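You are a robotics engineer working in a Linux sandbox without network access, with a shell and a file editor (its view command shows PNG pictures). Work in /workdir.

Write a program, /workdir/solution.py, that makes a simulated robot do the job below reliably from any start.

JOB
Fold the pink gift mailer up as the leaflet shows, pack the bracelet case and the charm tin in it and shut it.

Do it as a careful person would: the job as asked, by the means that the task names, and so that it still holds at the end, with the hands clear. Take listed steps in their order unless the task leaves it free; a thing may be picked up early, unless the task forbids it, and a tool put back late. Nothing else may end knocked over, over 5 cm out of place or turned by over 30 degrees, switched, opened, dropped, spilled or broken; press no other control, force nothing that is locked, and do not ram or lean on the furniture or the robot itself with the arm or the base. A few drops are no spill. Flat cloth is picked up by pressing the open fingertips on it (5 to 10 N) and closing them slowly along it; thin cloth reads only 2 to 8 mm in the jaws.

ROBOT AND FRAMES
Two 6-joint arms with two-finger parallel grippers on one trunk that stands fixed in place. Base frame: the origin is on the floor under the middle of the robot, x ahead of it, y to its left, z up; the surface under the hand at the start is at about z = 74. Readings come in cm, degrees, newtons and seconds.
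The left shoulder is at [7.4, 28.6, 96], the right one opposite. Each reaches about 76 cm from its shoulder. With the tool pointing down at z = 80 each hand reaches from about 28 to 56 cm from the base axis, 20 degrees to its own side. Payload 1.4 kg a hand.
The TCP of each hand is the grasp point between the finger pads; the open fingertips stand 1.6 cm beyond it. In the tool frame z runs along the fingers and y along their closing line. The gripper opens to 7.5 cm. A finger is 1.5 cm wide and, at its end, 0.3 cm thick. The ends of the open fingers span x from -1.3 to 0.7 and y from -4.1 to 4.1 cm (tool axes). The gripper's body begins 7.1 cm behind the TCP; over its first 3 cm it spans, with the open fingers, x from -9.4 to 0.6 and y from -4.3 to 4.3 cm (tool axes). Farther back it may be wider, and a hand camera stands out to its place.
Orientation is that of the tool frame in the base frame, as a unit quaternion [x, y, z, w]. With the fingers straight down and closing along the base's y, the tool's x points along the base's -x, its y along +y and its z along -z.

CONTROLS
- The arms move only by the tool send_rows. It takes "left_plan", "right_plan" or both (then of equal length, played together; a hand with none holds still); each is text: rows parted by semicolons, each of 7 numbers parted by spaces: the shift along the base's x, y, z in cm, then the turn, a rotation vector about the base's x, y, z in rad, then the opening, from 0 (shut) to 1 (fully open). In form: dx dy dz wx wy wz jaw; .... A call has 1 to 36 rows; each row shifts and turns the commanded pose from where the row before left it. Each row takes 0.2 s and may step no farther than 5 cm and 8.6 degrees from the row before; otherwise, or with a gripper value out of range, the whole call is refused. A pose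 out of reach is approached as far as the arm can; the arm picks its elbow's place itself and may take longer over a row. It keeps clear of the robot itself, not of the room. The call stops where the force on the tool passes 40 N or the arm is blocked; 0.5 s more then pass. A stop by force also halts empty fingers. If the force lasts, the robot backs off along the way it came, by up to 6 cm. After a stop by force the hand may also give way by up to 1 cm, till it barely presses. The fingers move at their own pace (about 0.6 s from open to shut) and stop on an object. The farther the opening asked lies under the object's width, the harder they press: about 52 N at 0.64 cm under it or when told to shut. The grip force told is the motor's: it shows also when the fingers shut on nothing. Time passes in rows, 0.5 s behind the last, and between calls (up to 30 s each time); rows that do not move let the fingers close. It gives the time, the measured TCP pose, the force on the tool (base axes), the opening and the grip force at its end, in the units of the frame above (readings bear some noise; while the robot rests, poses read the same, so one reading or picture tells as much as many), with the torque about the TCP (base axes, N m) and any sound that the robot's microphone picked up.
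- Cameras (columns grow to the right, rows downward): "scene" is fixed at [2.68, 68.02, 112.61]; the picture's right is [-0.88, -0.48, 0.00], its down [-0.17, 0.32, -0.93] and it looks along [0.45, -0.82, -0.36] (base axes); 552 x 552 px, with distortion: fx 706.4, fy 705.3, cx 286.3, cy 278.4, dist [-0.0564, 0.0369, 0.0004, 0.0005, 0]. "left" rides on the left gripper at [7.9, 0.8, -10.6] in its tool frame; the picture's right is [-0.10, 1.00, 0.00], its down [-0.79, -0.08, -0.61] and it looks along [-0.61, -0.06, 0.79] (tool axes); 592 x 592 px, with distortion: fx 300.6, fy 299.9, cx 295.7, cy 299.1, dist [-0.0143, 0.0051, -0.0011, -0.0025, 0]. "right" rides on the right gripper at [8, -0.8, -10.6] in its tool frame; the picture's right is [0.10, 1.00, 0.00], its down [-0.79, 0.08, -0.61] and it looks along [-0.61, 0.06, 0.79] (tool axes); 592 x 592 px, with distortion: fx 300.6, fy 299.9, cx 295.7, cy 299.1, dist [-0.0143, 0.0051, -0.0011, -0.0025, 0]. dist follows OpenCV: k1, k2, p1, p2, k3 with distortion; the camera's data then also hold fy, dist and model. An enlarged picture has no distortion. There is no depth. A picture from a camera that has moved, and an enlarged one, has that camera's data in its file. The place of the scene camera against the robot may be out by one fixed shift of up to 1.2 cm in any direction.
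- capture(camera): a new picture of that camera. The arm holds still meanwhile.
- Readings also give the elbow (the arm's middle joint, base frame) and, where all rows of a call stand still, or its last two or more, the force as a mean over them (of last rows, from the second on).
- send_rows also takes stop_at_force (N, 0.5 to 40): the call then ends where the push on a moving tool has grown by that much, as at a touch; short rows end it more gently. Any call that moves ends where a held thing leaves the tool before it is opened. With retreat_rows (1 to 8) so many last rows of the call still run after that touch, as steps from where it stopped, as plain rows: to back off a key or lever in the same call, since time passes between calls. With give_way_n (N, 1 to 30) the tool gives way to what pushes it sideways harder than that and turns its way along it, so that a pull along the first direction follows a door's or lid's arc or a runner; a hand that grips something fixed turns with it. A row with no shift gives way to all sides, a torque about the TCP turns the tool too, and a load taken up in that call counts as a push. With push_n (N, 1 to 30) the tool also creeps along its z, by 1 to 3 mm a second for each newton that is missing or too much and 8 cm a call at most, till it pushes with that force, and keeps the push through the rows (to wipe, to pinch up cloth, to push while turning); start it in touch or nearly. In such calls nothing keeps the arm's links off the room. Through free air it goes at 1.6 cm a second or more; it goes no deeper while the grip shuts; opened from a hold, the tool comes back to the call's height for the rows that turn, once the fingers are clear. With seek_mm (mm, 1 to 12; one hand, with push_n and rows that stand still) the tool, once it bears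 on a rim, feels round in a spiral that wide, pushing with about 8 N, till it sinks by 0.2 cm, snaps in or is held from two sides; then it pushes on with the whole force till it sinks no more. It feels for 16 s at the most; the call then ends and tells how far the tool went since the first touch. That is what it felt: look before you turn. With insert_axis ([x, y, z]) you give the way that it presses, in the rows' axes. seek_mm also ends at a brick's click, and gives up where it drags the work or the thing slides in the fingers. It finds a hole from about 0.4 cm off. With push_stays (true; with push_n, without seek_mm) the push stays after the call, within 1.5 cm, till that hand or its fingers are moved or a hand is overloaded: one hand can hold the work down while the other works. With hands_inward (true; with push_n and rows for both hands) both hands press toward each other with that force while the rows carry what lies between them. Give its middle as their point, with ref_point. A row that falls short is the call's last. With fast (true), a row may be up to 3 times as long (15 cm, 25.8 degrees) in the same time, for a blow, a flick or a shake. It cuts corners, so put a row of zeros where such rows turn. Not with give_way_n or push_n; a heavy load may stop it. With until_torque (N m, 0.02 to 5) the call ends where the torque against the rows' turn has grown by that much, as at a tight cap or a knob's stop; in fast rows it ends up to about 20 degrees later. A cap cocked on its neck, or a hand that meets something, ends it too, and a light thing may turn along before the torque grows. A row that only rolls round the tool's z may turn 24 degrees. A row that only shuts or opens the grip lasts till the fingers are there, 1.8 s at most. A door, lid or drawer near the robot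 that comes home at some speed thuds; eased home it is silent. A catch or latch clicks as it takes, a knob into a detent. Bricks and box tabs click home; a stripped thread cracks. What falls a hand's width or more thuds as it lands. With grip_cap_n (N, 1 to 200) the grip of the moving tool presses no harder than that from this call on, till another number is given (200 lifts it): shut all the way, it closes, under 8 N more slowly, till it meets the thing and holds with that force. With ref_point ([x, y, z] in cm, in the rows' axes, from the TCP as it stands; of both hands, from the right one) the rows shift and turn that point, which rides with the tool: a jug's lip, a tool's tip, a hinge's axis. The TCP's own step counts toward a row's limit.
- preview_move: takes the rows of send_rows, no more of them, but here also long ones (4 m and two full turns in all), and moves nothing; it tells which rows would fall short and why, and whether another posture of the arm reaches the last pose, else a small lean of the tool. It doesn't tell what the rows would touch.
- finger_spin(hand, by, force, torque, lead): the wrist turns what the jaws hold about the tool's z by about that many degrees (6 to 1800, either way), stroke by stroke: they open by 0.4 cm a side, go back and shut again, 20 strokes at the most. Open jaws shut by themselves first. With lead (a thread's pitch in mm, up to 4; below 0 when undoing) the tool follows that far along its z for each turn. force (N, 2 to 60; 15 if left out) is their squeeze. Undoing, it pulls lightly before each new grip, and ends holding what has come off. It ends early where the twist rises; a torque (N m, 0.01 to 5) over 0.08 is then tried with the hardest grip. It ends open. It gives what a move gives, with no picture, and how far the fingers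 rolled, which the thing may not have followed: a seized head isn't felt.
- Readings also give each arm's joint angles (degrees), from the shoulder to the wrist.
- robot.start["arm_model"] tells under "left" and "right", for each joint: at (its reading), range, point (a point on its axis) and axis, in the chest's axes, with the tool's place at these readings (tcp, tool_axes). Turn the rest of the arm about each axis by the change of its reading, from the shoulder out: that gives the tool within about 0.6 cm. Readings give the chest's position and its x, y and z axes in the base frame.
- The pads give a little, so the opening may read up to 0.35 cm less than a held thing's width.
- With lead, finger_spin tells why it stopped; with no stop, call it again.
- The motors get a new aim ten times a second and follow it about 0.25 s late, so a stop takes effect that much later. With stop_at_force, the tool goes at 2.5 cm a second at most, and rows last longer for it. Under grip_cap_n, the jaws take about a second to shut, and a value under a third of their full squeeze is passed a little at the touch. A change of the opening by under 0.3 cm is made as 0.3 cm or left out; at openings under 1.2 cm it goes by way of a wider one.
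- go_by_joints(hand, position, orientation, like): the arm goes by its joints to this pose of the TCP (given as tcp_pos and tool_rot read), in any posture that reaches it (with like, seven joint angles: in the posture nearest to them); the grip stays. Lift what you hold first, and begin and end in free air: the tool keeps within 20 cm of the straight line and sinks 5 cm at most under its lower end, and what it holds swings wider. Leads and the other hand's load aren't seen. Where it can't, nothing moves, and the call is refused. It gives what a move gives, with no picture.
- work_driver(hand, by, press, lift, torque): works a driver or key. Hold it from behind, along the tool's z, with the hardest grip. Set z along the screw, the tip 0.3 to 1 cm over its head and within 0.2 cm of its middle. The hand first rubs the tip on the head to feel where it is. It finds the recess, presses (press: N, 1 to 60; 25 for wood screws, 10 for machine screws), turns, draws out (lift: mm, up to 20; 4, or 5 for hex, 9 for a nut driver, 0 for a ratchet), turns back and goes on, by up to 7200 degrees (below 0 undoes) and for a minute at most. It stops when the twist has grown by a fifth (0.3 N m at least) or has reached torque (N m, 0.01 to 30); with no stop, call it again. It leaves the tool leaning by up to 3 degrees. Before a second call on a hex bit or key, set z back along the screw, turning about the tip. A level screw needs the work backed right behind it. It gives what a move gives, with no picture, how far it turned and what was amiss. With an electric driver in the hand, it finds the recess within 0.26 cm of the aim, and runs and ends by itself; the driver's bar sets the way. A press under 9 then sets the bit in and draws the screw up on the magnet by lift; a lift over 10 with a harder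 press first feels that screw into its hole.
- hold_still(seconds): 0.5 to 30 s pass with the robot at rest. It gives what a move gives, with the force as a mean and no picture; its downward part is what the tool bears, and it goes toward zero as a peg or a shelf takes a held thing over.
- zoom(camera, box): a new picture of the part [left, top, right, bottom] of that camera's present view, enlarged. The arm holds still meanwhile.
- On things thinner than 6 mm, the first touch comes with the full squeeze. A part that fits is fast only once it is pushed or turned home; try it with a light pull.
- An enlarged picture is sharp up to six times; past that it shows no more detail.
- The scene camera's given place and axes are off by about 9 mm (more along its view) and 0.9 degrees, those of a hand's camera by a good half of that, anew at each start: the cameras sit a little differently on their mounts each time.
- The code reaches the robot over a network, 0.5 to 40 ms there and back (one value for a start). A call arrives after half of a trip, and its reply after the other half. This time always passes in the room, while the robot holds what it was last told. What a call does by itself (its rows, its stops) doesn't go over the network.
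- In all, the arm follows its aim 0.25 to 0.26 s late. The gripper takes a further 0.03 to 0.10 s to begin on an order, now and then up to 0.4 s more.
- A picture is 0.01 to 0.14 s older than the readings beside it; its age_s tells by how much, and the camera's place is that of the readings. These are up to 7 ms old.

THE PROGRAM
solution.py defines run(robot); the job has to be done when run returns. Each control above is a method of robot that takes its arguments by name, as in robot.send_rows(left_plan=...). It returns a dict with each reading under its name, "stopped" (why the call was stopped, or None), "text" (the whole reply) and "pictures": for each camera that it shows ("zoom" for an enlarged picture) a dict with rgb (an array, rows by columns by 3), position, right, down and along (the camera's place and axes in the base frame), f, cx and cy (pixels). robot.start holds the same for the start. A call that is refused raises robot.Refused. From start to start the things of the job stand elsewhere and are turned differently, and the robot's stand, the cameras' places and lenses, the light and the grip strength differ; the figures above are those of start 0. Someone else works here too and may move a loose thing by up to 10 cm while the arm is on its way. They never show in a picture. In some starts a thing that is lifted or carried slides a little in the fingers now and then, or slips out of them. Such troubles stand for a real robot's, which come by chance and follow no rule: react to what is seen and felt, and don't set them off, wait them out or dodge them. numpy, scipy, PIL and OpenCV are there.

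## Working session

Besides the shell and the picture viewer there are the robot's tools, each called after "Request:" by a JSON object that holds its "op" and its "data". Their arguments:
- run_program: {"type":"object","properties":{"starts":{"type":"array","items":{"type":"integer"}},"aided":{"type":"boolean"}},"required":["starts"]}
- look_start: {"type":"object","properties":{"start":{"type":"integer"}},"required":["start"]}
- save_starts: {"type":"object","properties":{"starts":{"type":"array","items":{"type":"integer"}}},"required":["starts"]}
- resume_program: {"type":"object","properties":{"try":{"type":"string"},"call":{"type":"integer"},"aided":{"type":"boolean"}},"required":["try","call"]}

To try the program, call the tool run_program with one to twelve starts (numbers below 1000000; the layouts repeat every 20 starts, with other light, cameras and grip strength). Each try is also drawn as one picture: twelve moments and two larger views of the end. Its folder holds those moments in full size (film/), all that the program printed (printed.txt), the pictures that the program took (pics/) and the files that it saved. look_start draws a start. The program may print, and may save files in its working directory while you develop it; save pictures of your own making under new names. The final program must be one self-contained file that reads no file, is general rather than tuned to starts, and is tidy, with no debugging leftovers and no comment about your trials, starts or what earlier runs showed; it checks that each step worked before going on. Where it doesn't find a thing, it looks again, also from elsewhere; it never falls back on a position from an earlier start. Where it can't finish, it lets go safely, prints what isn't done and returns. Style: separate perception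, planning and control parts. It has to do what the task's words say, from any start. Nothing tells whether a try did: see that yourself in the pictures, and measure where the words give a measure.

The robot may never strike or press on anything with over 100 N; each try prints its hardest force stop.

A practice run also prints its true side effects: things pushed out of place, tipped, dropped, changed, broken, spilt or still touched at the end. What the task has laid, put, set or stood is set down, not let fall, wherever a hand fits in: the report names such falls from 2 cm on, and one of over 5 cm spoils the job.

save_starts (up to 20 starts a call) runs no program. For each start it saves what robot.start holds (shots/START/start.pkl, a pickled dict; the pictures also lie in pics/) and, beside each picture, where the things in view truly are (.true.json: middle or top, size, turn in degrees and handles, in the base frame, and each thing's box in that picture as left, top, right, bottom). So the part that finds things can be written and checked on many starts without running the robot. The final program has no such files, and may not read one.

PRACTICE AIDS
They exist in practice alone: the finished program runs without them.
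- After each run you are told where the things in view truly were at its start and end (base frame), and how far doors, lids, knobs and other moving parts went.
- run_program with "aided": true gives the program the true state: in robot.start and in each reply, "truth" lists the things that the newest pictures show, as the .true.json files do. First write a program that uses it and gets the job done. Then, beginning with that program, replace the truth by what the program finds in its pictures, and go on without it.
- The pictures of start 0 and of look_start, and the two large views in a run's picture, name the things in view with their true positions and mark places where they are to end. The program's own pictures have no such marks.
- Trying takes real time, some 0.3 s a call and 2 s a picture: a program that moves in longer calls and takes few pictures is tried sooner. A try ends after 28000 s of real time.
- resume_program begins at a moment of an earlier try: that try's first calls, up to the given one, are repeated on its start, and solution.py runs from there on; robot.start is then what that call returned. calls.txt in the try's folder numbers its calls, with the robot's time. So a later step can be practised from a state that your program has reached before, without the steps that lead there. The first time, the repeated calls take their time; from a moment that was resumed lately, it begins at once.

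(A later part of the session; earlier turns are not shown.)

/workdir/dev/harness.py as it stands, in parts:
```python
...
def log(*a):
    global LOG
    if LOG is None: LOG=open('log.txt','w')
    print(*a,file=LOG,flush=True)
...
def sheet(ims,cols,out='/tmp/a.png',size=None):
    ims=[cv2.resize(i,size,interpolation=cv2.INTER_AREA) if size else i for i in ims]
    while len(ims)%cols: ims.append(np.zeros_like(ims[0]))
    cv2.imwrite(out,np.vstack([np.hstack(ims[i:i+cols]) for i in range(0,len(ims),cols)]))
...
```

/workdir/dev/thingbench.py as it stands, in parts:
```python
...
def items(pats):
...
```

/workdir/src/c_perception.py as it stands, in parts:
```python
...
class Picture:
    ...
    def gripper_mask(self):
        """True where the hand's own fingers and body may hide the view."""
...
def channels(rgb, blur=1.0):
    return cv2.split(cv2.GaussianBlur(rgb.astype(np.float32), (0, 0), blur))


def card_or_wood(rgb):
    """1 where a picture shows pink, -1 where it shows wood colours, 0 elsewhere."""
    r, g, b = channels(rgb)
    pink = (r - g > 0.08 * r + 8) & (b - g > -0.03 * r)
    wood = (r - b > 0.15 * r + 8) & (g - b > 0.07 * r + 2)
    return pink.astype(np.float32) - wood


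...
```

```bash
cd /workdir; cat src/g_job.py; cat dev/harness.py
```

```text
MOST_TRIES = 10


class Job(Packer):
    """The order of the work: each step is chosen by what the last look showed."""

    def __init__(self, robot):
        super().__init__(robot)
        self.overbend = {}
        self.tries = Counter()
        self.calibrated = False

    def bring_mailer(self, left=(), right=()):
        """Slides the mailer square to the robot, to where each hand reaches some places and the stands leave room."""
        card = surface_points(panel_frames(frame(None, TABLE * EZ), self.estimate.angles), 1.0)

        def fault(pose, margin):
            x, y, yaw = pose
            lacks = [self.room.edge + 8.5 - x, self.room.overlap(carry(frame(turn(EZ, yaw), (x, y, 0)), card)) + 0.8]
            crowding = [self.control.crowding(hand, self.at(*place, mailer=pose + (shift, 0, 0)))
                        for hand, places in zip(HANDS, (left, right)) for place in places for shift in (-margin, margin)]
            return max(0, max(lacks) + margin, *crowding) + (abs(yaw) > 4 or not 3.5 < y < 14)

        if fault(self.pose, 0.3) == 0:
            return
        goal = min((vec(x, y, 0) for x in np.arange(27, 44) for y in (6, 9, 12)),
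                   key=lambda pose: 10 * fault(pose, 1.3) + abs(pose[0] - 38.5) + 0.5 * pose[1])
        for _ in range(3):
            if fault(self.pose, 0.3) <= fault(goal, 0.9):
                break
            self.clear_way(goal)
            with self.checked("left", -3, self.standing(*EARS)):
                self.slide_mailer(goal)

    def bring_side(self, side):
        self.bring_mailer(left=[((side * 11.5, 4, 0.5), -90, 4.5, 90 - side * 90, JAW, (0, 0, -28)),
                                ((side * 15.9, 5.5, 0.6), -90, 22, 90 + 5 * side, 0)],
                          right=[((0, -6, 0), 70, 25, -100, 0)])

    def bring_wing(self, side):
        self.bring_mailer(left=[((0, -17, 0), -90, 38, 90, 0)],
                          right=[((side * 10.3, -22, 0.5), 90, 4.5, 90 - side * 90, JAW, (0, 0, -28)),
                                 ((side * 14.6, -23.5, 0.6), 90, 36, -90, 0)])

    def bring_ear(self, side, end):
        sweeper, holder = HANDS[::end]
        self.bring_mailer(**{sweeper: [((side * 11.4, end * 12, z), -end * 90, 38, end * 90, 0) for z in (2.5, 9)],
                             holder: [((side * 9.2 * (not self.locked), -end * 4.4, 4.0), end * 90, 35, -end * 90, 4)]})

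    def bring_front(self):
        self.bring_mailer(left=[((0, 21.5, z), 0, 48, 90, 0) for z in (0.5, 9)] + [((0, 7.3, 1.6), 0)],
                          right=[((-9.3, -1.8, 1.3), 90, 30, -90, 4), ((-5.5, 7.9, 6.2), -45, 45, -105, 0, (0, -5, -27))])

    def bring_lid(self):
        self.bring_mailer(left=[((0, 7.3, 3.8), 0)],
                          right=[((0, -29, 2.3), 0, 90 - self.angle("flap"), -90, 3), ((0, -21, 16.5), 0, -16, -90, 3)])

    def bend_for(self, hinge, rest, most):
        """How far to bend a crease for it to rest at an angle; farther each time it has come back short."""
        if hinge in self.overbend:
            self.overbend[hinge] += np.clip((rest - self.angle(hinge)) / 0.657, 3, 8) * (self.angle(hinge) > rest - 20)
        return int(min(self.overbend.setdefault(hinge, 10 + rest / 0.657), most))

    def push_for(self, hinge):
        """How hard to bear on a panel's edge; harder each time it has slipped away."""
        return min(6 + 1.5 * self.tries[f"fold the {hinge}"], 12)

    def set_out(self):
        self.bring_side(1)
        self.calibrate()
        self.calibrated = True

    def lift_inner(self):
        with self.checked("left", 6, {"inner": (0, 24)}):
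            self.park("right")
            self.lift_edge("left", Crease(0, INNER_Y, 90, 5.47), 0)

    def fold_side(self, side):
        hinge = SIDES[side] + " side"
        self.bring_side(side)
        if self.angle(hinge) < 5:
            with self.checked("left", 0, {hinge: (0, 24)}, side):
                self.park("right")
                self.lift_edge("left", Crease(side * SIDE_X, 4, 90 - side * 90, 5.73), -90)
        if self.angle(hinge) >= 5:
            with self.checked("left", 0, {hinge: (0, 100)}, side):
                self.come_over("left", self.at((side * 15, 6, 3), -90, 22, 90, 0))
                self.hold_down("right", 0, -6, 70, 25, -100)
                self.fold_over("left", Crease(side * SIDE_X, 5.5, 90 - side * 90, 5.73), -90, 22, 90 + 5 * side,
                               min(self.angle(hinge), 55), self.bend_for(hinge, 83, 150), self.push_for(hinge))

    def fold_ear(self, side, end):
        hinge = f"{SIDES[side]} {'front' if end > 0 else 'back'} ear"
        sweeper, holder = HANDS[::end]
        self.bring_ear(side, end)
        start, stop = max(self.angle(hinge) - 12, 0), self.bend_for(hinge, 91 if end > 0 else 96, 162)
        brushed = self.standing(*[name for name in HINGES if SIDES[side] + " side" in hinge_chain(name)])
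        with self.checked(sweeper, end * 4, brushed | {hinge: (0, 104)}, side):
            self.come_over(sweeper, self.at((side * 11, end * 13, 9), -end * 90, 35, end * 90, 0))
            if self.locked:
                self.pinch_front()
            else:
                self.grip_side(holder, side, -end * 4.4)
            self.sweep_ear(sweeper, side, end, start, stop)
            self.rise(sweeper)
            self.let_go(holder)

    def fold_front(self):
        self.bring_front()
        if any(self.short_of(name + " front ear", 76) for name in SIDES.values()):
            return
        clicks = self.control.clicks
        with self.checked("right", -3, {name + " back ear": (50, 110) for name in SIDES.values()}):
            try:
                self.roll_front()
                self.press_tabs(clicks)
                self.control.grip("left", 2.5, rows=4)
                self.let_go("left", JAW)
            finally:
                self.locked = self.control.clicks > clicks
                if self.locked:
                    for hinge, angle in zip(TRAY, (90, 87, 93, 89, 89, 90, 90)):
                        self.estimate.expect(hinge, angle, 0.5)
                else:
                    self.estimate.expect("front", 52, 4)
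                    self.unsure.update(self.standing(*EARS), front=(0, 70), roll=(0, 60), inner=(6, 90))

    def fold_wing(self, side):
        hinge = SIDES[side] + " wing"
        self.bring_wing(side)
        if self.angle(hinge) < 5:
            with self.checked("right", -18, {hinge: (0, 24)}, side):
                self.park("left")
                self.lift_edge("right", Crease(side * WING_X, -22, 90 - side * 90, 4.9), 90)
        if self.angle(hinge) >= 5:
            with self.checked("right", -18, {hinge: (0, 102)}, side):
                self.come_over("right", self.at((side * 14, -23.5, 3), 90, 36, -90, 0))
                self.hold_down("left", 0, -17, -90, 38, 90)
                self.fold_over("right", Crease(side * WING_X, -23.5, 90 - side * 90, 4.9), 90, 36, -90,
                               min(self.angle(hinge), 55), self.bend_for(hinge, 93, 165), self.push_for(hinge))

    def fold_flap(self):
        crease = Crease(0, FLAP_Y, -90, 4.78)
        if self.angle("flap") < 5:
            with self.checked("right", -24, {"flap": (0, 24)}):
                self.park("left")
                self.lift_edge("right", crease, 0)
        if self.angle("flap") >= 5:
            with self.checked("right", -24, {"flap": (0, 100)}):
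                self.come_over("right", self.at((0, -33, 3), 0, 25, -90, 0))
                self.hold_down("left", 0, -17, -90, 38, 90)
                self.fold_over("right", crease, 0, 25, -90, min(self.angle("flap"), 55),
                               self.bend_for("flap", 65, 130), self.push_for("flap"))

    def fill(self, thing):
        if not any(self.packed(other) for other in THINGS):
            self.bring_lid()
        self.pack(thing)

    def shut(self):
        anyhow = dict(zip(COVER, ((10, 94), (0, 94), (40, 100), (20, 100), (20, 100))))
        with self.checked("left", 0):
            self.park("right")
            if self.angle("back") + self.angle("lid") > 150:
                self.unsure.update(anyhow)
                self.press_lid()
            else:
                self.pinch_front()
                if self.lid_lies():
                    self.lift_lid()
                    self.look("right", -17, {"back": (0, 28), "lid": (-4, 20), "flap": (40, 84)}, alone=False)
                if self.lid_lies():
                    raise Trouble("the lid did not stay up")
                self.unsure.update(anyhow)
                self.raise_back()
                self.close_lid()
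            for hinge in COVER:
                self.estimate.expect(hinge, 90, 3)

    def short_of(self, hinge, angle):
        """Whether a crease needs more folding; a little less will do once it has been tried three times."""
        return self.angle(hinge) < angle - 3 * max(self.tries[f"fold the {hinge}"] - 2, 0)

    def next_step(self):
        """The first step of the leaflet that is not done, as its name and how to do it; None at the end."""
        if self.room is None:
            return "find the blank", self.survey
        if self.lost:
            return "find the mailer again", self.find_mailer
        if not self.calibrated:
            return "lay out the blank", self.set_out
        if not self.locked and self.angle("inner") < 4:
            return "lift the inner wall", self.lift_inner
        for side, name in SIDES.items():
            if self.short_of(name + " side", 72):
                return f"fold the {name} side", lambda: self.fold_side(side)
        if self.angle("back") < 30:
            for side, name in reversed(SIDES.items()):
                for end, word, least in ((1, "front", 81), (-1, "back", 89 if self.locked else 70)):
                    if self.short_of(f"{name} {word} ear", least):
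                        return f"fold the {name} {word} ear", lambda: self.fold_ear(side, end)
            if not self.locked:
                return "roll the front wall", self.fold_front
            for side, name in SIDES.items():
                if self.short_of(name + " wing", 88):
                    return f"fold the {name} wing", lambda: self.fold_wing(side)
            if self.short_of("flap", 54):
                return "fold the flap", self.fold_flap
            for thing in THINGS:
                if not self.packed(thing):
                    return f"pack the {thing.name}", lambda: self.fill(thing)
        return None if self.closed else ("shut the lid", self.shut)

    def work(self):
        """Does step after step; returns the name of the one at which it had to give up, if any."""
        while step := self.next_step():
            name, do = step
            self.tries[name] += 1
            if self.tries[name] > MOST_TRIES:
                return name
            try:
                do()
            except Trouble as trouble:
                print(f"Could not {name}: {trouble}.")
                self.back_off()
                self.lost = True
        return None


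def run(robot):
    job = Job(robot)
    undone = job.work()
    with suppress(Trouble):
        job.park(*HANDS)
    print(f"Not done: {undone}, and the steps after it." if undone else "The mailer is folded, packed and shut.")
import sys, glob, pickle, os, time, traceback
import numpy as np
np.set_printoptions(precision=2, suppress=True, linewidth=200)
for f in sorted(glob.glob('/workdir/src/*.py')): exec(compile(open(f).read(), f, 'exec'), globals())
TN={'left side':'far side','right side':'near side','left front ear':'far front ear','right front ear':'near front ear','left back ear':'far back ear','right back ear':'near back ear','front wall':'front','wall top':'roll','inner wall':'inner','back wall':'back','lid':'lid','lid flap':'flap','left lid wing':'far wing','right lid wing':'near wing'}
SH={'far side':'fS','near side':'nS','far front ear':'fFE','near front ear':'nFE','far back ear':'fBE','near back ear':'nBE','front':'F','roll':'R','inner':'I','back':'B','lid':'L','flap':'Fl','far wing':'fW','near wing':'nW'}
LOG=None
def log(*a):
    global LOG
    if LOG is None: LOG=open('log.txt','w')
    print(*a,file=LOG,flush=True)
class Spy:
    """Wraps the robot: counts calls, keeps the truth, logs sounds."""
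    def __init__(s,r): s.r=r; s.start=r.start; s.Refused=r.Refused; s.n=0; s.T={}; s.fresh=set(); s.note(r.start); s.t=0
    def note(s,o):
        s.fresh=set()
        for t in o.get('truth',[]):
            n=t['name'].replace('pink gift mailer ',''); n=TN.get(n,n); s.T[n]=t; s.fresh.add(n)
        s.t=o.get('t',getattr(s,'t',0))
    def __getattr__(s,k):
        f=getattr(s.r,k)
        def g(**kw):
            o=f(**kw); s.n+=1; s.note(o)
            if o.get('stopped'): log('  STOP',s.n,o['stopped'][:90],o['left_force'],o['right_force'])
            for l in o['text'].split('\n'):
                if any(w in l for w in ('sound','short','heard','click','reach','thud')): log('  TEXT',s.n,l[:260])
            return o
        return g
    def ang(s): return {h:s.T[h]['now'] for h in HINGES if h in s.T}
    def box(s):
        m=s.T['pink gift mailer']; return np.array(m['centre']),(m['yaw']%360)-180
    def line(s,only=None):
        if 'pink gift mailer' not in s.T: return ''
        c,y=s.box(); b='box %.1f %.1f %.1f y%.0f t%.0f | '%(*c,y,s.T['pink gift mailer']['tilt']); k=np.r_[c,y/4,s.T['pink gift mailer']['tilt']/4]
        if np.abs(k-s.__dict__.get('lastbox',0)).max()<0.15: b='| '
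        else: s.lastbox=k
        return b+' '.join('%s=%.0f%s'%(SH[h],a,'' if h in s.fresh else '?') for h,a in s.ang().items() if abs(a-s.__dict__.setdefault('seen',{}).get(h,0))>0.9 and not s.seen.update({h:a}))
REC=[]
def show(c,tag,*hands):
    out=''
    REC.append(dict(tag=tag,reading={k:v for k,v in c.reading.items() if k not in('pictures','truth','text')},aimed=dict(c.aimed))); pickle.dump((REC,c.arms),open('rec.pkl','wb'))
    for h in hands:
        B=invert(c.estimate.floor); st=c.station[h]; p=carry(B@c.pose(h),st.ref); a=carry(B,st.point); out+=' %s%s lag%s F%s'%(h[0],(p+(0,0,0.15)).round(1),(p-a).round(1),(B[:3,:3]@c.force(h)).round(0))+(' w%.2f g%.0f'%(c.opening(h),c.reading[h+'_grasp_force']) if c.opening(h)>0.1 else '')
    log('#%d %s'%(c.robot.n,tag),out,c.robot.line())
def checkpoint(obj,c,name):
    """Saves the program's state at the present call, for resume_program."""
    r=c.robot; c.robot=None
    try: pickle.dump(dict(obj=obj,n=r.n,T=r.T),open(f'ck_{name}.pkl','wb'))
    finally: c.robot=r
    log('CHECKPOINT',name,'call',r.n)
def restore(robot,path):
    d=pickle.load(open(path,'rb')); r=Spy(robot); r.n=d['n']; r.T={**d['T'],**r.T}; o=d['obj']; c=getattr(o,'control',o); c.robot=r
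    if not hasattr(c,'station'): c.station={h:Station(c.estimate.correction(h,c.aimed[h])@c.sent[h],c.jaw[h]*7.5) for h in HANDS}
    return o,r
def tool(at,heading,lean=0,toward=0,ref=TIP):
    R=turn(vec(-sin(toward),cos(toward),0),lean)@turn(EZ,heading)@FINGERS_DOWN
    return frame(R,np.asarray(at,float)-R@ref)
def M(c,at,heading,lean=0,toward=0,ref=TIP,jaw=None,push=(0,0,0)):
    """Station given in mailer axes, z from the table."""
    x,y,_,_,_,yaw=c.estimate.mean[c.estimate.POSE]
    return Station(frame(turn(EZ,yaw),(x,y,TABLE))@tool(at,heading,lean,toward,ref),jaw,turn(EZ,yaw)@np.array(push,float),ref)
def sync(c):
    cen,yaw=c.robot.box(); e=c.estimate; e.mean[54:56]=cen[:2]; e.mean[59]=yaw
def both(c,step=3.0,rest=0,**kw):
    opts={k:kw.pop(k) for k in list(kw) if k not in HANDS}
    paths={h:c.rows(h,ps,step) for h,ps in kw.items()}
    return c.play({h:p+p[-1:]*rest for h,p in paths.items()},**opts)
def job_from(robot,path):
    o,r=restore(robot,path)
    if isinstance(o,Control):
        j=Job.__new__(Job); j.control=o; j.estimate=o.estimate; o=j
    return o,o.control,r
def sync(c):
    r=c.robot; cen,yaw=r.box(); e=c.estimate; e.mean[54:56]=cen[:2]
    if abs(wrap(e.mean[59]-yaw))>0.7: e.mean[59]=yaw
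    for h,a in r.ang().items(): e.mean[e.index(h)]=a

TRACK=[]
_play=Control.play
def _spy_play(self,paths,*a,**kw):
    last={h:self.aimed[h] for h in paths}
    sl=self.__dict__.setdefault('dev_slack',{h:np.zeros(6) for h in HANDS})
    for h,p in paths.items():
        for st,q in p: sl[h]=np.clip(sl[h]+(q-last[h])/0.6,-1,1); last[h]=q
    _play(self,paths,**kw)
    who=traceback.extract_stack()[-3].name
    for h in paths: TRACK.append((h,who,self.aimed[h],sl[h].copy(),self.joints(h),self.arms[h].gravity(self.joints(h)),self.force(h)))
    pickle.dump(TRACK,open('track.pkl','wb'))
Control.play=_spy_play

def overlay(e,p,scale=1):
    im=cv2.resize(p.rgb[...,::-1],None,fx=scale,fy=scale,interpolation=cv2.INTER_CUBIC).copy(); o=Outline(p,e.camera(p),e.frames())
    for q,op in zip(o.pixels,o.open): cv2.circle(im,tuple(np.round(((q+0.5)*scale-0.5)*16).astype(int).tolist()),14,(0,255,0) if op else (255,255,0),-1,cv2.LINE_AA,4)
    return im
def sheet(ims,cols,out='/tmp/a.png',size=None):
    ims=[cv2.resize(i,size,interpolation=cv2.INTER_AREA) if size else i for i in ims]
    while len(ims)%cols: ims.append(np.zeros_like(ims[0]))
    cv2.imwrite(out,np.vstack([np.hstack(ims[i:i+cols]) for i in range(0,len(ims),cols)]))
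def sync(c):
    r=c.robot; cen,yaw=r.box(); e=c.estimate; e.mean[48:50]=cen[:2]
    if abs(wrap(e.mean[50]-yaw))>0.7: e.mean[50]=yaw
    for h,a in r.ang().items(): e.mean[e.index(h)]=a

# ---------------- generic dev hooks
CFG=dict(override=True,mock=False,n=0)
def where():
    fr=[f for f in traceback.extract_stack() if '/src/' in f.filename and 'control' not in f.filename and f.name!='<lambda>']
    return '%s:%d'%(fr[-1].name,fr[-1].lineno) if fr else ''
def _logged_play(self,paths,*a,**kw):
    try: _play(self,paths,*a,**kw)
    finally:
        if not CFG['mock']:
            out=''; B=invert(self.estimate.floor)
            for h in paths:
                st=self.station[h]; p=carry(B@self.pose(h),st.ref); a=carry(B,st.point)
                if 'lift_edge' in where(): out+=' r%.1f/%.1f'%tuple(np.degrees(np.arcsin(q[2,1])) for q in (st.pose,self.pose(h)))
                out+=' %s%s lag%s F%s'%(h[0],(p+(0,0,0.15)).round(1),(p-a).round(1),(B[:3,:3]@self.force(h)).round(0))+(' w%.2f g%.0f'%(self.opening(h),self.reading[h+'_grasp_force']) if 0.1<self.opening(h)<7.4 else '')
            log('  #%d %s'%(self.robot.n,where()),re.sub(r'\[ +','[',re.sub(r' +',' ',out)),self.robot.line())
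Control.play=_logged_play
_track=Estimate.track; _fit_pose=Estimate.fit_pose; _note=Mover.note_things
def _dev_track(e,pictures,changed):
    r=CFG['job'].control.robot
    if CFG['mock']:
        for h in changed:
            a=e.angles[h]
            if a==90 and h in ('back','lid') or changed[h][0]>30 and a>60: continue
            e.expect(h,{'inner':9,'back':8,'lid':3}.get(h, a if a>60 and 'ear' not in h else 92 if 'ear' in h else 13 if changed[h][1]<50 else 80 if 'side' in h else 93 if 'wing' in h else 65),1)
        return True
    pre=(e.mean.copy(),e.cov.copy()); ok=_track(e,pictures,changed); CFG['n']+=1
    for p in pictures: p.__dict__.pop('contrast',None)
    pickle.dump(dict(pre=pre,arms=e.arms,pictures=pictures,changed=changed,T=dict(r.T),fresh=set(r.fresh),where=where(),post=e.mean.copy()),open('look_%03d.pkl'%r.n,'wb'))
    s='LOOK #%d %s %s'%(r.n,pictures[0].hand,'ok' if ok else 'FAILED')
    if 'pink gift mailer' in r.T:
        cen,yaw=r.box(); s+=' pose%s err%s'%(e.mean[e.POSE].round(1),(e.mean[e.POSE]-np.r_[cen[:2],yaw]).round(1))
        for h,a in r.ang().items():
            d=e.angles[h]-a
            if h in changed or abs(d)>2.5: s+=' %s=%.0f(%+.1f%s)'%(SH[h],a,d,'' if h in r.fresh else '?')
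            if CFG['override'] and abs(d)>4 and h in r.fresh: e.expect(h,a,1); s+='!!'
    else: s+=' pose%s '%e.mean[e.POSE].round(1)+' '.join('%s=%.0f'%(SH[h],e.angles[h]) for h in changed)
    log(s); return ok
Estimate.track=_dev_track
_shows=Estimate.shows_shut
def _dev_shows(e,pictures):
    if CFG['mock']: return True
    r=CFG['job'].control.robot; pre=(e.mean.copy(),e.cov.copy()); ok=_shows(e,pictures)
    for p in pictures: p.__dict__.pop('contrast',None)
    pickle.dump(dict(pre=pre,arms=e.arms,pictures=pictures,changed={},T=dict(r.T),fresh=set(r.fresh),where=where(),post=e.mean.copy()),open('shut_%03d.pkl'%r.n,'wb'))
    log('LOOK #%d SHUT %s'%(r.n,ok),' '.join('%s=%.0f'%(SH[h],a) for h,a in r.ang().items() if h in COVER)); return ok
Estimate.shows_shut=_dev_shows
def _dev_note(j,pictures,things):
    r=j.control.robot
    if CFG['mock']:
        for th in things:
            if th not in j.sightings and th.name in r.T: j.sightings[th]=(vec(*r.T[th.name]['centre'][:2]),r.T[th.name]['yaw'])
        return things
    seen=_note(j,pictures,things); views=j.estimate.views(pictures)
    for p in pictures: p.__dict__.pop('contrast',None)
    pickle.dump(dict(views=views,names=[t.name for t in things],T=dict(r.T),where=where()),open('thing_%03d.pkl'%r.n,'wb'))
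    for th in things:
        s='THING #%d %s %s'%(r.n,th.name,j.sightings[th][0].round(1) if th in seen else 'NOT SEEN')
        if th in seen and th.name in r.T: t=r.T[th.name]; s+=' err%s %.0f tilt%s'%((j.sightings[th][0]-t['centre'][:2]).round(1),wrap(j.sightings[th][1]-t['yaw'],180),t['tilt'])
        log(s)
    return seen
Mover.note_things=_dev_note
def save_job(j,name):
    c=j.control; r=c.robot; c.robot=None; S=j.sightings; j.sightings={t.name:v for t,v in S.items()}; rd=c.reading; c.reading={k:v for k,v in rd.items() if k not in('pictures','truth')}
    try: pickle.dump(dict(obj=j,n=r.n,T=r.T),open('ck_%03d.pkl'%r.n,'wb'))
    finally: c.robot=r; j.sightings=S; c.reading=rd
def load_job(robot,path):
    d=pickle.load(open(path,'rb')); r=Spy(robot); r.n=d['n']; r.T={**d['T'],**r.T}; j=d['obj']; j.control.robot=r
    j.sightings={t:j.sightings[t.name] for t in THINGS if t.name in j.sightings}
    for k,v in dict(overloads=0,adrift=set()).items(): j.control.__dict__.setdefault(k,v)
    for k,v in dict(unsure={},closed=False,lost=False,surveys=1,tries=Counter(),calibrated=True).items(): j.__dict__.setdefault(k,v)
    return j
def begin(robot,ck=None,**cfg):
    j=load_job(robot,ck) if ck else Job(Spy(robot))
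    CFG.update(job=j,mock=type(robot).__name__=='Mock',**cfg)
    if CFG['mock']: mock_perception(j)
    return j
def mock_perception(j):
    r=j.control.robot
    def fit_pose(e,pictures,wanted=None):
        if j.room is None: cen,yaw=r.box(); e.place((*cen[:2],yaw),1,1)
        return True
    Estimate.fit_pose=fit_pose
    class R(Room):
        def see_table(s,views): pass
        def __init__(s,views,card,things):
            import __main__; i=__main__.START; s.y=np.arange(-68,68,0.25); E=EDGES[i]; s.edge=E; s.stands=np.where(s.y>-2,E+34.8,np.where(s.y>-36,E+36.5,86))
    globals()['Room']=R; globals()['save_job']=lambda *a:None
    Packer.holds=lambda s,t:True
    _press=Folder.__dict__.get('_press',Folder.press_tabs); Folder._press=_press
    def press(s,c): _press(s,c); s.control.clicks+=1
    Folder.press_tabs=press
EDGES=[22,30.75,17,16,25,19,23,20,22,20,17,15.5,28.5,14.75,21,24,20,21,24,30.75]
class Halt(BaseException): pass
_next=Job.next_step; _back=Mover.back_off
def _dev_next(j):
    step=_next(j)
    if step is None: log('DONE #%d t=%.0f'%(j.control.robot.n,j.control.robot.t)); return None
    save_job(j,''); log('STEP #%d %s  t=%.0f'%(j.control.robot.n,step[0],j.control.robot.t),j.pose.round(1))
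    if CFG.get('until') and CFG['until'] in step[0]: raise Halt
    if j.tries[step[0]]>=CFG['tries']: log('GIVE UP',step[0]); raise Halt
    return step
def _dev_back(j):
    t=sys.exc_info()[1]; log('TROUBLE #%d'%j.control.robot.n,str(t)[:110],' > '.join('%s:%d'%(f.name,f.lineno) for f in traceback.extract_tb(t.__traceback__) if '/src/' in f.filename))
    CFG['troubles']-=1
    if CFG['troubles']<0: raise Halt
    _back(j)
Job.next_step=_dev_next; Mover.back_off=_dev_back
def drive(j,until=None,tries=4,troubles=2):
    CFG.update(until=until,tries=tries,troubles=troubles)
    try: log('LEFT',j.work()); j.park(*HANDS)
    except Halt: pass
```

```bash
cd /workdir; grep -n -E "STEP|STOP|TROUBLE|THING|TEXT" runs/064_start7/log.txt | head -50 | cut -c1-250; cat dev/roomview.py
```

```text
1:STEP #0 find the blank  t=0 [40.  0.  0.]
13:THING #22 bracelet case [ 32.8 -41.5] err[-1.4 -0.3] -0 tilt0
14:THING #22 charm tin [47.3 16.3] err[-1.1 -0.5] 86 tilt0
15:STEP #22 lay out the blank  t=37 [34.  -1.  -1.3]
17:THING #24 charm tin [47.4 16.1] err[-1.  -0.7] 86 tilt0
37:THING #44 charm tin [51.4 25.3] err[-1.1 -0.9] -74 tilt0
39:THING #46 charm tin [51.6 25.3] err[-0.9 -0.9] -74 tilt0
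88:STEP #107 lift the inner wall  t=150 [33.3  4.6 -0.7]
108:STEP #128 lift the inner wall  t=197 [33.5  4.6 -0.5]
128:STEP #149 fold the far side  t=244 [33.5  4.7 -0.5]
178:STEP #202 fold the near side  t=349 [31.2  3.8  3.2]
180:THING #204 charm tin [51.6 25.4] err[-0.9 -0.8] -74 tilt0
181:  STOP 205 stopped in row 5 (left hand): the arm was blocked (hand on something outside); the command [10.1, -1.1, 2.4] [0.4, -0.6, -0.7]
183:TROUBLE #205 a move was cut short: stopped in row 5 (left hand): the arm was blocked (hand on something outside); the comma work:224 > <lambda>:198 > fold_side:82 > bring_side:38 > bring_mailer:33 > clear_way:109 > slide_thing:82 > come_over:107 
184:STEP #205 find the mailer again  t=356 [31.2  3.8  3.2]
205:STEP #236 fold the near side  t=420 [31.2  3.7  2.7]
208:THING #239 charm tin [51.7 25.4] err[-0.8 -0.8] -74 tilt0
210:  STOP 241 stopped in row 2 (left hand): the arm was blocked (forearm on something outside); the comm [-5.3, -0.6, 4.7] [1.7, -0.2, -0.1]
212:TROUBLE #241 a move was cut short: stopped in row 2 (left hand): the arm was blocked (forearm on something outside); the co work:224 > <lambda>:198 > fold_side:82 > bring_side:38 > bring_mailer:33 > clear_way:109 > slide_thing:83 > move:199 > pla
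213:STEP #241 find the mailer again  t=431 [31.2  3.7  2.7]
234:STEP #272 fold the near side  t=491 [31.3  3.7  2.6]
237:THING #275 charm tin [51.7 25.4] err[-0.8 -0.8] -74 tilt0
239:  STOP 277 stopped in row 2 (left hand): the arm was blocked (forearm on something outside); the comm [-6.9, -0.3, 13.6] [-0.1, 0.3, 0.5]
241:TROUBLE #277 a move was cut short: stopped in row 2 (left hand): the arm was blocked (forearm on something outside); the co work:224 > <lambda>:198 > fold_side:82 > bring_side:38 > bring_mailer:33 > clear_way:109 > slide_thing:83 > move:199 > pla
244:STEP #279 find the mailer again  t=505 [31.3  3.7  2.6]
264:STEP #309 fold the near side  t=567 [31.2  3.7  2.8]
267:THING #312 charm tin [51.7 25.4] err[-0.8 -0.8] -74 tilt0
277:THING #322 charm tin [51.9 25.4] err[-0.6 -0.8] -74 tilt0
279:THING #324 charm tin [51.7 25.5] err[-0.8 -0.7] -74 tilt0
281:THING #326 charm tin [51.8 25.6] err[-0.7 -0.6] -74 tilt0
297:THING #342 charm tin [51.6 30.4] err[-0.6 -0.8] -74 tilt0
447:STEP #498 fold the near front ear  t=841 [41.   5.6 -4.9]
500:STEP #553 fold the near back ear  t=930 [40.4  5.9 -3.2]
519:STEP #573 fold the far front ear  t=975 [41.3  6.1 -2.6]
539:STEP #594 fold the far back ear  t=1021 [41.8  6.3 -2.4]
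591:STEP #648 roll the front wall  t=1105 [39.3  5.9 -2. ]
606:  STOP 663 stopped in row 3 (left hand): the held thing left the tool; the commanded pose is now the  [-1.5, 1.5, 1.9] [-0.6, -2.2, 6.7]
609:  STOP 666 stopped in row 2 (left hand): the held thing left the tool; the commanded pose is now the  [-2.3, 0.5, 1.4] [-0.6, -0.9, 2.8]
622:  TEXT 680 heard: click, click
640:STEP #698 fold the far wing  t=1192 [39.4  6.4 -2.8]
695:STEP #754 fold the far wing  t=1284 [37.5  5.9 -1.8]
747:STEP #809 fold the near wing  t=1395 [37.7  5.9 -2.1]
833:STEP #899 fold the flap  t=1552 [38.6  6.5 -0.6]
887:STEP #956 pack the bracelet case  t=1660 [38.8  7.3 -1. ]
889:THING #958 bracelet case [ 32.9 -41.3] err[-1.3 -0.1] -1 tilt0
892:THING #961 bracelet case [ 33.1 -41.1] err[-1.1  0.1] 0 tilt0
912:THING #982 bracelet case [39.   4.2] err[-3.6 -3.1] 1 tilt0
913:STEP #982 pack the bracelet case  t=1697 [38.7  7.5 -1.2]
915:THING #984 bracelet case [41.7  7. ] err[-0.9 -0.3] -0 tilt0
916:STEP #984 pack the charm tin  t=1699 [38.7  7.5 -1.2]
import sys; sys.path.insert(0,'/workdir/dev')
from harness import *
ims=[]
for d in sys.argv[1:]:
    f=sorted(glob.glob(d+'/thing_0[012]*.pkl'))
    if not f: continue
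    D=pickle.load(open(f[0],'rb')); T=dict(D['T'])
    if len(D['views'])<8 or 'pink gift mailer' not in T: continue
    for g in sorted(glob.glob(d+'/ck_[0-9]*.pkl'))[1:4]:
        for n,t in pickle.load(open(g,'rb'))['T'].items(): T.setdefault(n,t)
    m=T['pink gift mailer']; card=surface_points(panel_frames(frame(turn(EZ,m['yaw']%360-180),(*m['centre'][:2],TABLE)),{h:0 for h in HINGES}),1.0)
    things=[(vec(*T[t.name]['centre'][:2]),t.radius) for t in THINGS if t.name in T]
    t0=time.time(); room=Room(D['views'],card,things); t0=time.time()-t0
    grid=room.grid
    acc=np.zeros(grid.shape); n=np.zeros(grid.shape[:2])
    for p,cam in D['views']:
        clear=p.top_view(cam,~p.gripper_mask(),grid)>0.99; acc+=p.top_view(cam,p.rgb,grid)*clear[...,None]; n+=clear
    im=(acc/np.maximum(n,1)[...,None]).astype(np.uint8)[...,::-1].copy(); b=room.seen&~room.free; im[b]//=2; im[b,0]=200
    px=lambda x,y:(int((y-room.y[0])*4),int((x-room.x[0])*4))
    for x,y in zip(room.stands,room.y): cv2.circle(im,px(x,y),2,(0,255,0),-1)
    cv2.line(im,px(room.edge,-60),px(room.edge,60),(0,255,255),1)
    for k,t in T.items():
        if 'leaflet' in k:
            c=np.array([(a*21,b*9.65) for a,b in((1,1),(1,-1),(-1,-1),(-1,1))])@turn(EZ,t['yaw'])[:2,:2].T+t['centre'][:2]
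            cv2.polylines(im,[np.array([px(*q) for q in c])],True,(0,0,255),1)
    i=int(d.split('start')[1]); print(d,'edge %.1f true %.1f  t%.1f'%(room.edge,EDGES[i%20],t0))
    im=im[::-1,::-1].copy(); cv2.putText(im,d[5:],(5,345),0,0.6,(255,255,255),2); ims.append(im)
sheet(ims,3,size=(436,282))
```

```bash
cd /workdir; sed -n 15,40p runs/064_start7/log.txt | cut -c1-200; sed -n 178,212p runs/064_start7/log.txt | cut -c1-200; cat > /tmp/q.py <<'EOF'
import sys; sys.path.insert(0,'/workdir/dev')
from harness import *
d=pickle.load(open('/workdir/runs/064_start7/ck_202.pkl','rb')); j=d['obj']
print({k:(t['centre'],t['yaw'],t.get('size')) for k,t in d['T'].items() if 'leaflet' in k})
r=j.room
print(np.c_[r.y[::8],r.stands[::8]].T.round(1)); print(r.edge)
EOF
python3 /tmp/q.py; python3 dev/roomview.py runs/064_start7
```

```text
STEP #22 lay out the blank  t=37 [34.  -1.  -1.3]
  #23 picture_from:170  l[13.1 17.5 0.9] lag[0.2 -0.1 -0.1] F[-9. 2. -2.] | 
THING #24 charm tin [47.4 16.1] err[-1.  -0.7] 86 tilt0
  #25 come_over:107  l[12.5 18.4 6.6] lag[-0.6 0.3 -0.4] F[7. -3. -1.] | 
  #26 slide_thing:83  l[12.7 18.4 3.3] lag[-0.3 0.3 0.1] F[-0. -1. 2.] | 
  #27 slide_thing:84  l[12.9 18.3 2.8] lag[-0.2 0.2 0.2] F[-0. -0. 3.] | 
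  #28 slide_thing:84  l[13. 18.3 2.5] lag[-0. 0.2 0.2] F[0. -0. 3.] | 
  #29 slide_thing:84  l[13. 18.3 2.2] lag[-0.1 0.2 0.2] F[-1. -1. 3.] | 
  #30 slide_thing:84  l[13. 18.3 1.8] lag[-0.1 0.2 0.1] F[-1. 0. 2.] | 
  #31 slide_thing:84  l[13. 18.3 1.5] lag[-0. 0.2 0.1] F[-1. 1. 3.] | 
  #32 slide_thing:84  l[13.1 18.3 1.2] lag[0. 0.2 0.1] F[-2. 1. 3.] | 
  #33 slide_thing:84  l[13. 18.3 1. ] lag[-0. 0.2 0.2] F[-1. -1. 2.] | 
  #34 slide_thing:84  l[13. 18.3 0.6] lag[-0. 0.2 0.1] F[-0. -1. 4.] | 
  #35 slide_thing:84  l[13. 18.3 0.5] lag[-0.1 0.2 0.3] F[-3. -0. 8.] | 
  #36 slide_thing:84  l[12.9 18.3 0.4] lag[-0.1 0.2 0.5] F[-3. -0. 15.] | 
  #37 slide_thing:84  l[12.8 18.3 0.4] lag[-0.2 0.2 -0.2] F[3. -1. 16.] | 
  #38 slide_thing:84  l[12.8 18.3 0.5] lag[-0.2 0.2 -0.3] F[-2. 1. 13.] | 
  #39 slide_thing:87  l[12.8 19.7 0.5] lag[-0.2 -1.7 -0.3] F[3. -9. 11.] | 
  #40 slide_thing:87  l[12.9 23.1 0.5] lag[-0. -1.7 -0.2] F[2. -10. 12.] | 
  #41 slide_thing:87  l[12.9 26.5 0.5] lag[0. -1.6 -0.2] F[3. -10. 7.] | 
  #42 slide_thing:88  l[12.9 28.2 6.3] lag[0. 0.1 -0.4] F[1. -1. -4.] | 
  #43 picture_from:170  l[14. 27.2 1.2] lag[1.2 -0.2 0.2] F[-7. 1. -1.] | 
THING #44 charm tin [51.4 25.3] err[-1.1 -0.9] -74 tilt0
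  #45 picture_from:170  l[17.2 26.6 1.4] lag[0.4 -0. 0.4] F[-11. 1. 0.] | 
THING #46 charm tin [51.6 25.3] err[-0.9 -0.9] -74 tilt0
  #47 come_over:107  l[6.4 6.3 4.9] lag[-0.4 0.5 -0.1] F[6. -3. -3.] | 
STEP #202 fold the near side  t=349 [31.2  3.8  3.2]
  #203 picture_from:170  l[21.9 20.6 1. ] lag[0.4 0.2 -0. ] F[-3. 1. 1.] | 
THING #204 charm tin [51.6 25.4] err[-0.9 -0.8] -74 tilt0
  STOP 205 stopped in row 5 (left hand): the arm was blocked (hand on something outside); the command [10.1, -1.1, 2.4] [0.4, -0.6, -0.7]
  #205 come_over:107  l[22.9 21.1 10. ] lag[-0. 0. 0.] F[10. -2. 2.] | 
TROUBLE #205 a move was cut short: stopped in row 5 (left hand): the arm was blocked (hand on something outside); the comma work:224 > <lambda>:198 > fold_side:82 > bring_side:38 > bring_mailer:33 > c
STEP #205 find the mailer again  t=356 [31.2  3.8  3.2]
  #206 rise:102  l[22.8 21. 11.6] lag[-0.1 -0. -0.2] F[-11. 2. -2.] | 
  #209 park:115  l[-0.5 34.3 17.9] lag[-0.1 0. -0.1] F[4. -0. 2.] r[-4.6 -41.5 17.9] lag[0. 0.2 -0.1] F[4. -0. -0.] | 
  #210 picture_from:170  l[7.4 5.6 17.9] lag[0.3 -0.2 -0.1] F[-6. 4. -2.] | 
  #212 picture_from:170  l[-5.1 2.6 17.9] lag[-0. 0.1 -0.1] F[4. -6. 0.] | 
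  #214 picture_from:170  l[5.7 19.9 17.9] lag[-0.2 0. -0.1] F[5. -2. 1.] | 
  #216 picture_from:170  l[7.4 47.8 17.9] lag[-0.1 -0. -0.1] F[-6. -3. -2.] | 
  #218 park:115  l[-0.4 34.4 18. ] lag[-0.1 0.1 -0. ] F[5. 2. 2.] | 
  #219 picture_from:170  r[6. -14.3 17.9] lag[0. -0.1 -0.1] F[-7. -4. -3.] | 
  #221 picture_from:170  r[-5.8 -9.6 18.1] lag[0. -0.1 0.1] F[4. 4. 0.] | 
  #223 picture_from:170  r[3. -28.1 17.9] lag[-0.2 -0.1 -0.1] F[5. 2. 1.] | 
  #225 picture_from:170  r[1.5 -55.8 17.9] lag[-0.1 0.2 -0.1] F[-6. 4. -2.] | 
  #227 park:115  r[-4.8 -41.9 17.9] lag[-0.2 -0.3 -0.1] F[4. -2. 2.] | 
LOOK #227 right ok pose[31.4  3.7  2.7] err[-1.  -0.5 -0.3] I=10(+1.0) fS=81(+0.7?)
  #228 picture_from:170  l[-0.1 0.3 3.1] lag[-0.1 0.3 0.1] F[-4. 4. -2.] | 
  #230 picture_from:170  l[0.9 -0.2 3. ] lag[-0.1 -0.2 0. ] F[-3. 4. -2.] | 
LOOK #231 left ok pose[31.3  3.7  2.9] err[-1.1 -0.5 -0.1] I=10(-0.2) fS=81(+1.0)
  #232 park:115  l[-0.5 34.4 17.6] lag[-0. 0. -0.4] F[3. 1. 1.] | 
  #233 picture_from:170  r[-0.2 -16.6 3. ] lag[-0.2 -0.6 -0. ] F[-5. -2. -2.] | 
  #235 picture_from:170  r[0.6 -16. 3. ] lag[-0.4 -0. 0. ] F[-2. -2. -0.] | 
LOOK #236 right ok pose[31.2  3.7  2.7] err[-1.2 -0.5 -0.3]
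STEP #236 fold the near side  t=420 [31.2  3.7  2.7]
  #237 park:115  r[-3.9 -41.4 18. ] lag[0.3 0.2 0. ] F[5. -0. 1.] | 
  #238 picture_from:170  l[21.7 20.8 1.1] lag[0.3 0.1 0.1] F[-9. 2. -2.] | 
THING #239 charm tin [51.7 25.4] err[-0.8 -0.8] -74 tilt0
  #240 come_over:107  l[22.7 21.2 10.3] lag[1.2 -0.3 1.4] F[-4. -2. 11.] | 
  STOP 241 stopped in row 2 (left hand): the arm was blocked (forearm on something outside); the comm [-5.3, -0.6, 4.7] [1.7, -0.2, -0.1]
  #241 slide_thing:83  l[25.3 20.8 8.9] lag[0. -0. 0.] F[-5. -0. 5.] | 
TROUBLE #241 a move was cut short: stopped in row 2 (left hand): the arm was blocked (forearm on something outside); the co work:224 > <lambda>:198 > fold_side:82 > bring_side:38 > bring_mailer:33 > c
{'mailer leaflet': ([67.3, -10.3, 87.3], -90.0, [42.0, 19.3, 26.5]), 'folding leaflet': ([65.8, 33.9, 87.3], 91.0, [42.0, 19.3, 26.5])}
[[-68.  -66.  -64.  -62.  -60.  -58.  -56.  -54.  -52.  -50.  -48.  -46.  -44.  -42.  -40.  -38.  -36.  -34.  -32.  -30.  -28.  -26.  -24.  -22.  -20.  -18.  -16.  -14.  -12.  -10.   -8.   -6.
   -4.   -2.    0.    2.    4.    6.    8.   10.   12.   14.   16.   18.   20.   22.   24.   26.   28.   30.   32.   34.   36.   38.   40.   42.   44.   46.   48.   50.   52.   54.   56.   58.
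   60.   62.   64.   66.   68. ]
 [ 92.   92.   92.   92.   92.   92.   92.   92.   92.   92.   92.   92.   92.   92.   92.   92.   92.   59.2  57.   57.   57.   57.   57.   57.   57.   57.   57.   57.   57.   57.   56.8  56.8
   56.8  56.8  56.8  56.8  56.8  57.   57.   71.2  92.   92.   92.   92.   92.   92.   92.   92.   92.   92.   92.   92.   92.   92.   92.   92.   92.   92.   92.   92.   92.   92.   92.   92.
   92.   92.   92.   92.   92. ]]
19.5
runs/064_start7 edge 19.5 true 20.0  t0.5
```

View /tmp/a.png

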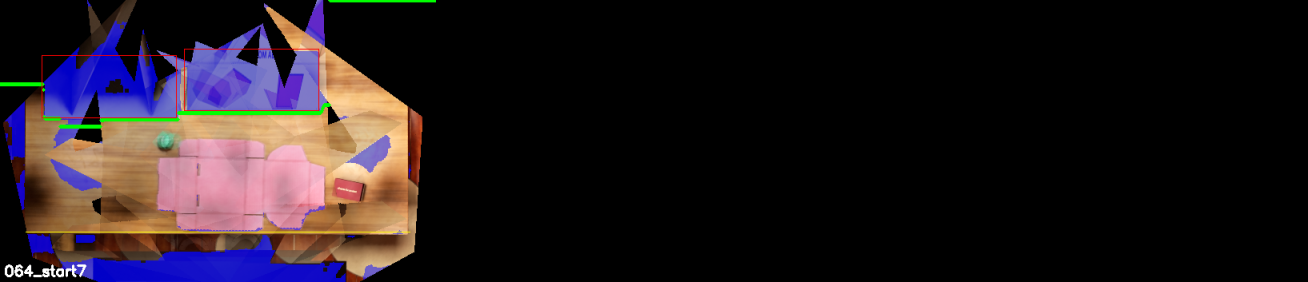

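```bash
cd /workdir; cat > /tmp/q.py <<'EOF'
import sys; sys.path.insert(0,'/workdir/dev')
from harness import *
D=pickle.load(open('/workdir/runs/064_start7/thing_022.pkl','rb'))
sheet([p.rgb[...,::-1] for p,c in D['views']],4,size=(330,330),out='/tmp/b.png')
EOF
python3 /tmp/q.py
```

```text
(no output)
```

View /tmp/b.png

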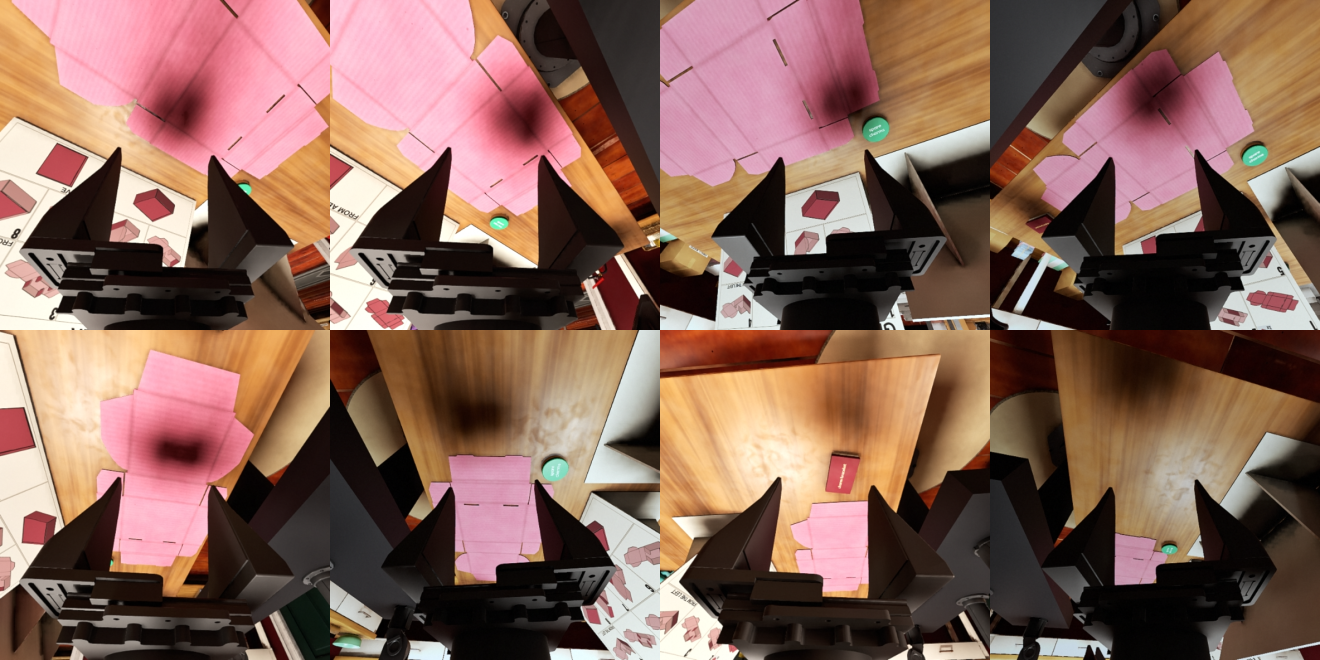

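```bash
cd /workdir; cat > /tmp/q.py <<'EOF'
import sys; sys.path.insert(0,'/workdir/dev')
from harness import *
ims=[];ms=[]
for n in ('024','044','046'):
    D=pickle.load(open('/workdir/runs/064_start7/thing_%s.pkl'%n,'rb'))
    p,c=D['views'][0]; ims.append(p.rgb[...,::-1])
    r,_,b=channels(p.rgb); wood,warmth=(card_or_wood(p.rgb)<0)&~p.gripper_mask(),np.log((r+10)/(b+10))
    m=np.median(warmth[wood]); print(m)
    ms.append(cv2.applyColorMap((np.clip(warmth/m,0,1.5)*170*wood).astype(np.uint8),cv2.COLORMAP_JET))
sheet(ims+ms,3,size=(330,330),out='/tmp/b.png')
EOF
python3 /tmp/q.py
```

```text
0.75677925
0.6880088
0.5729732
```

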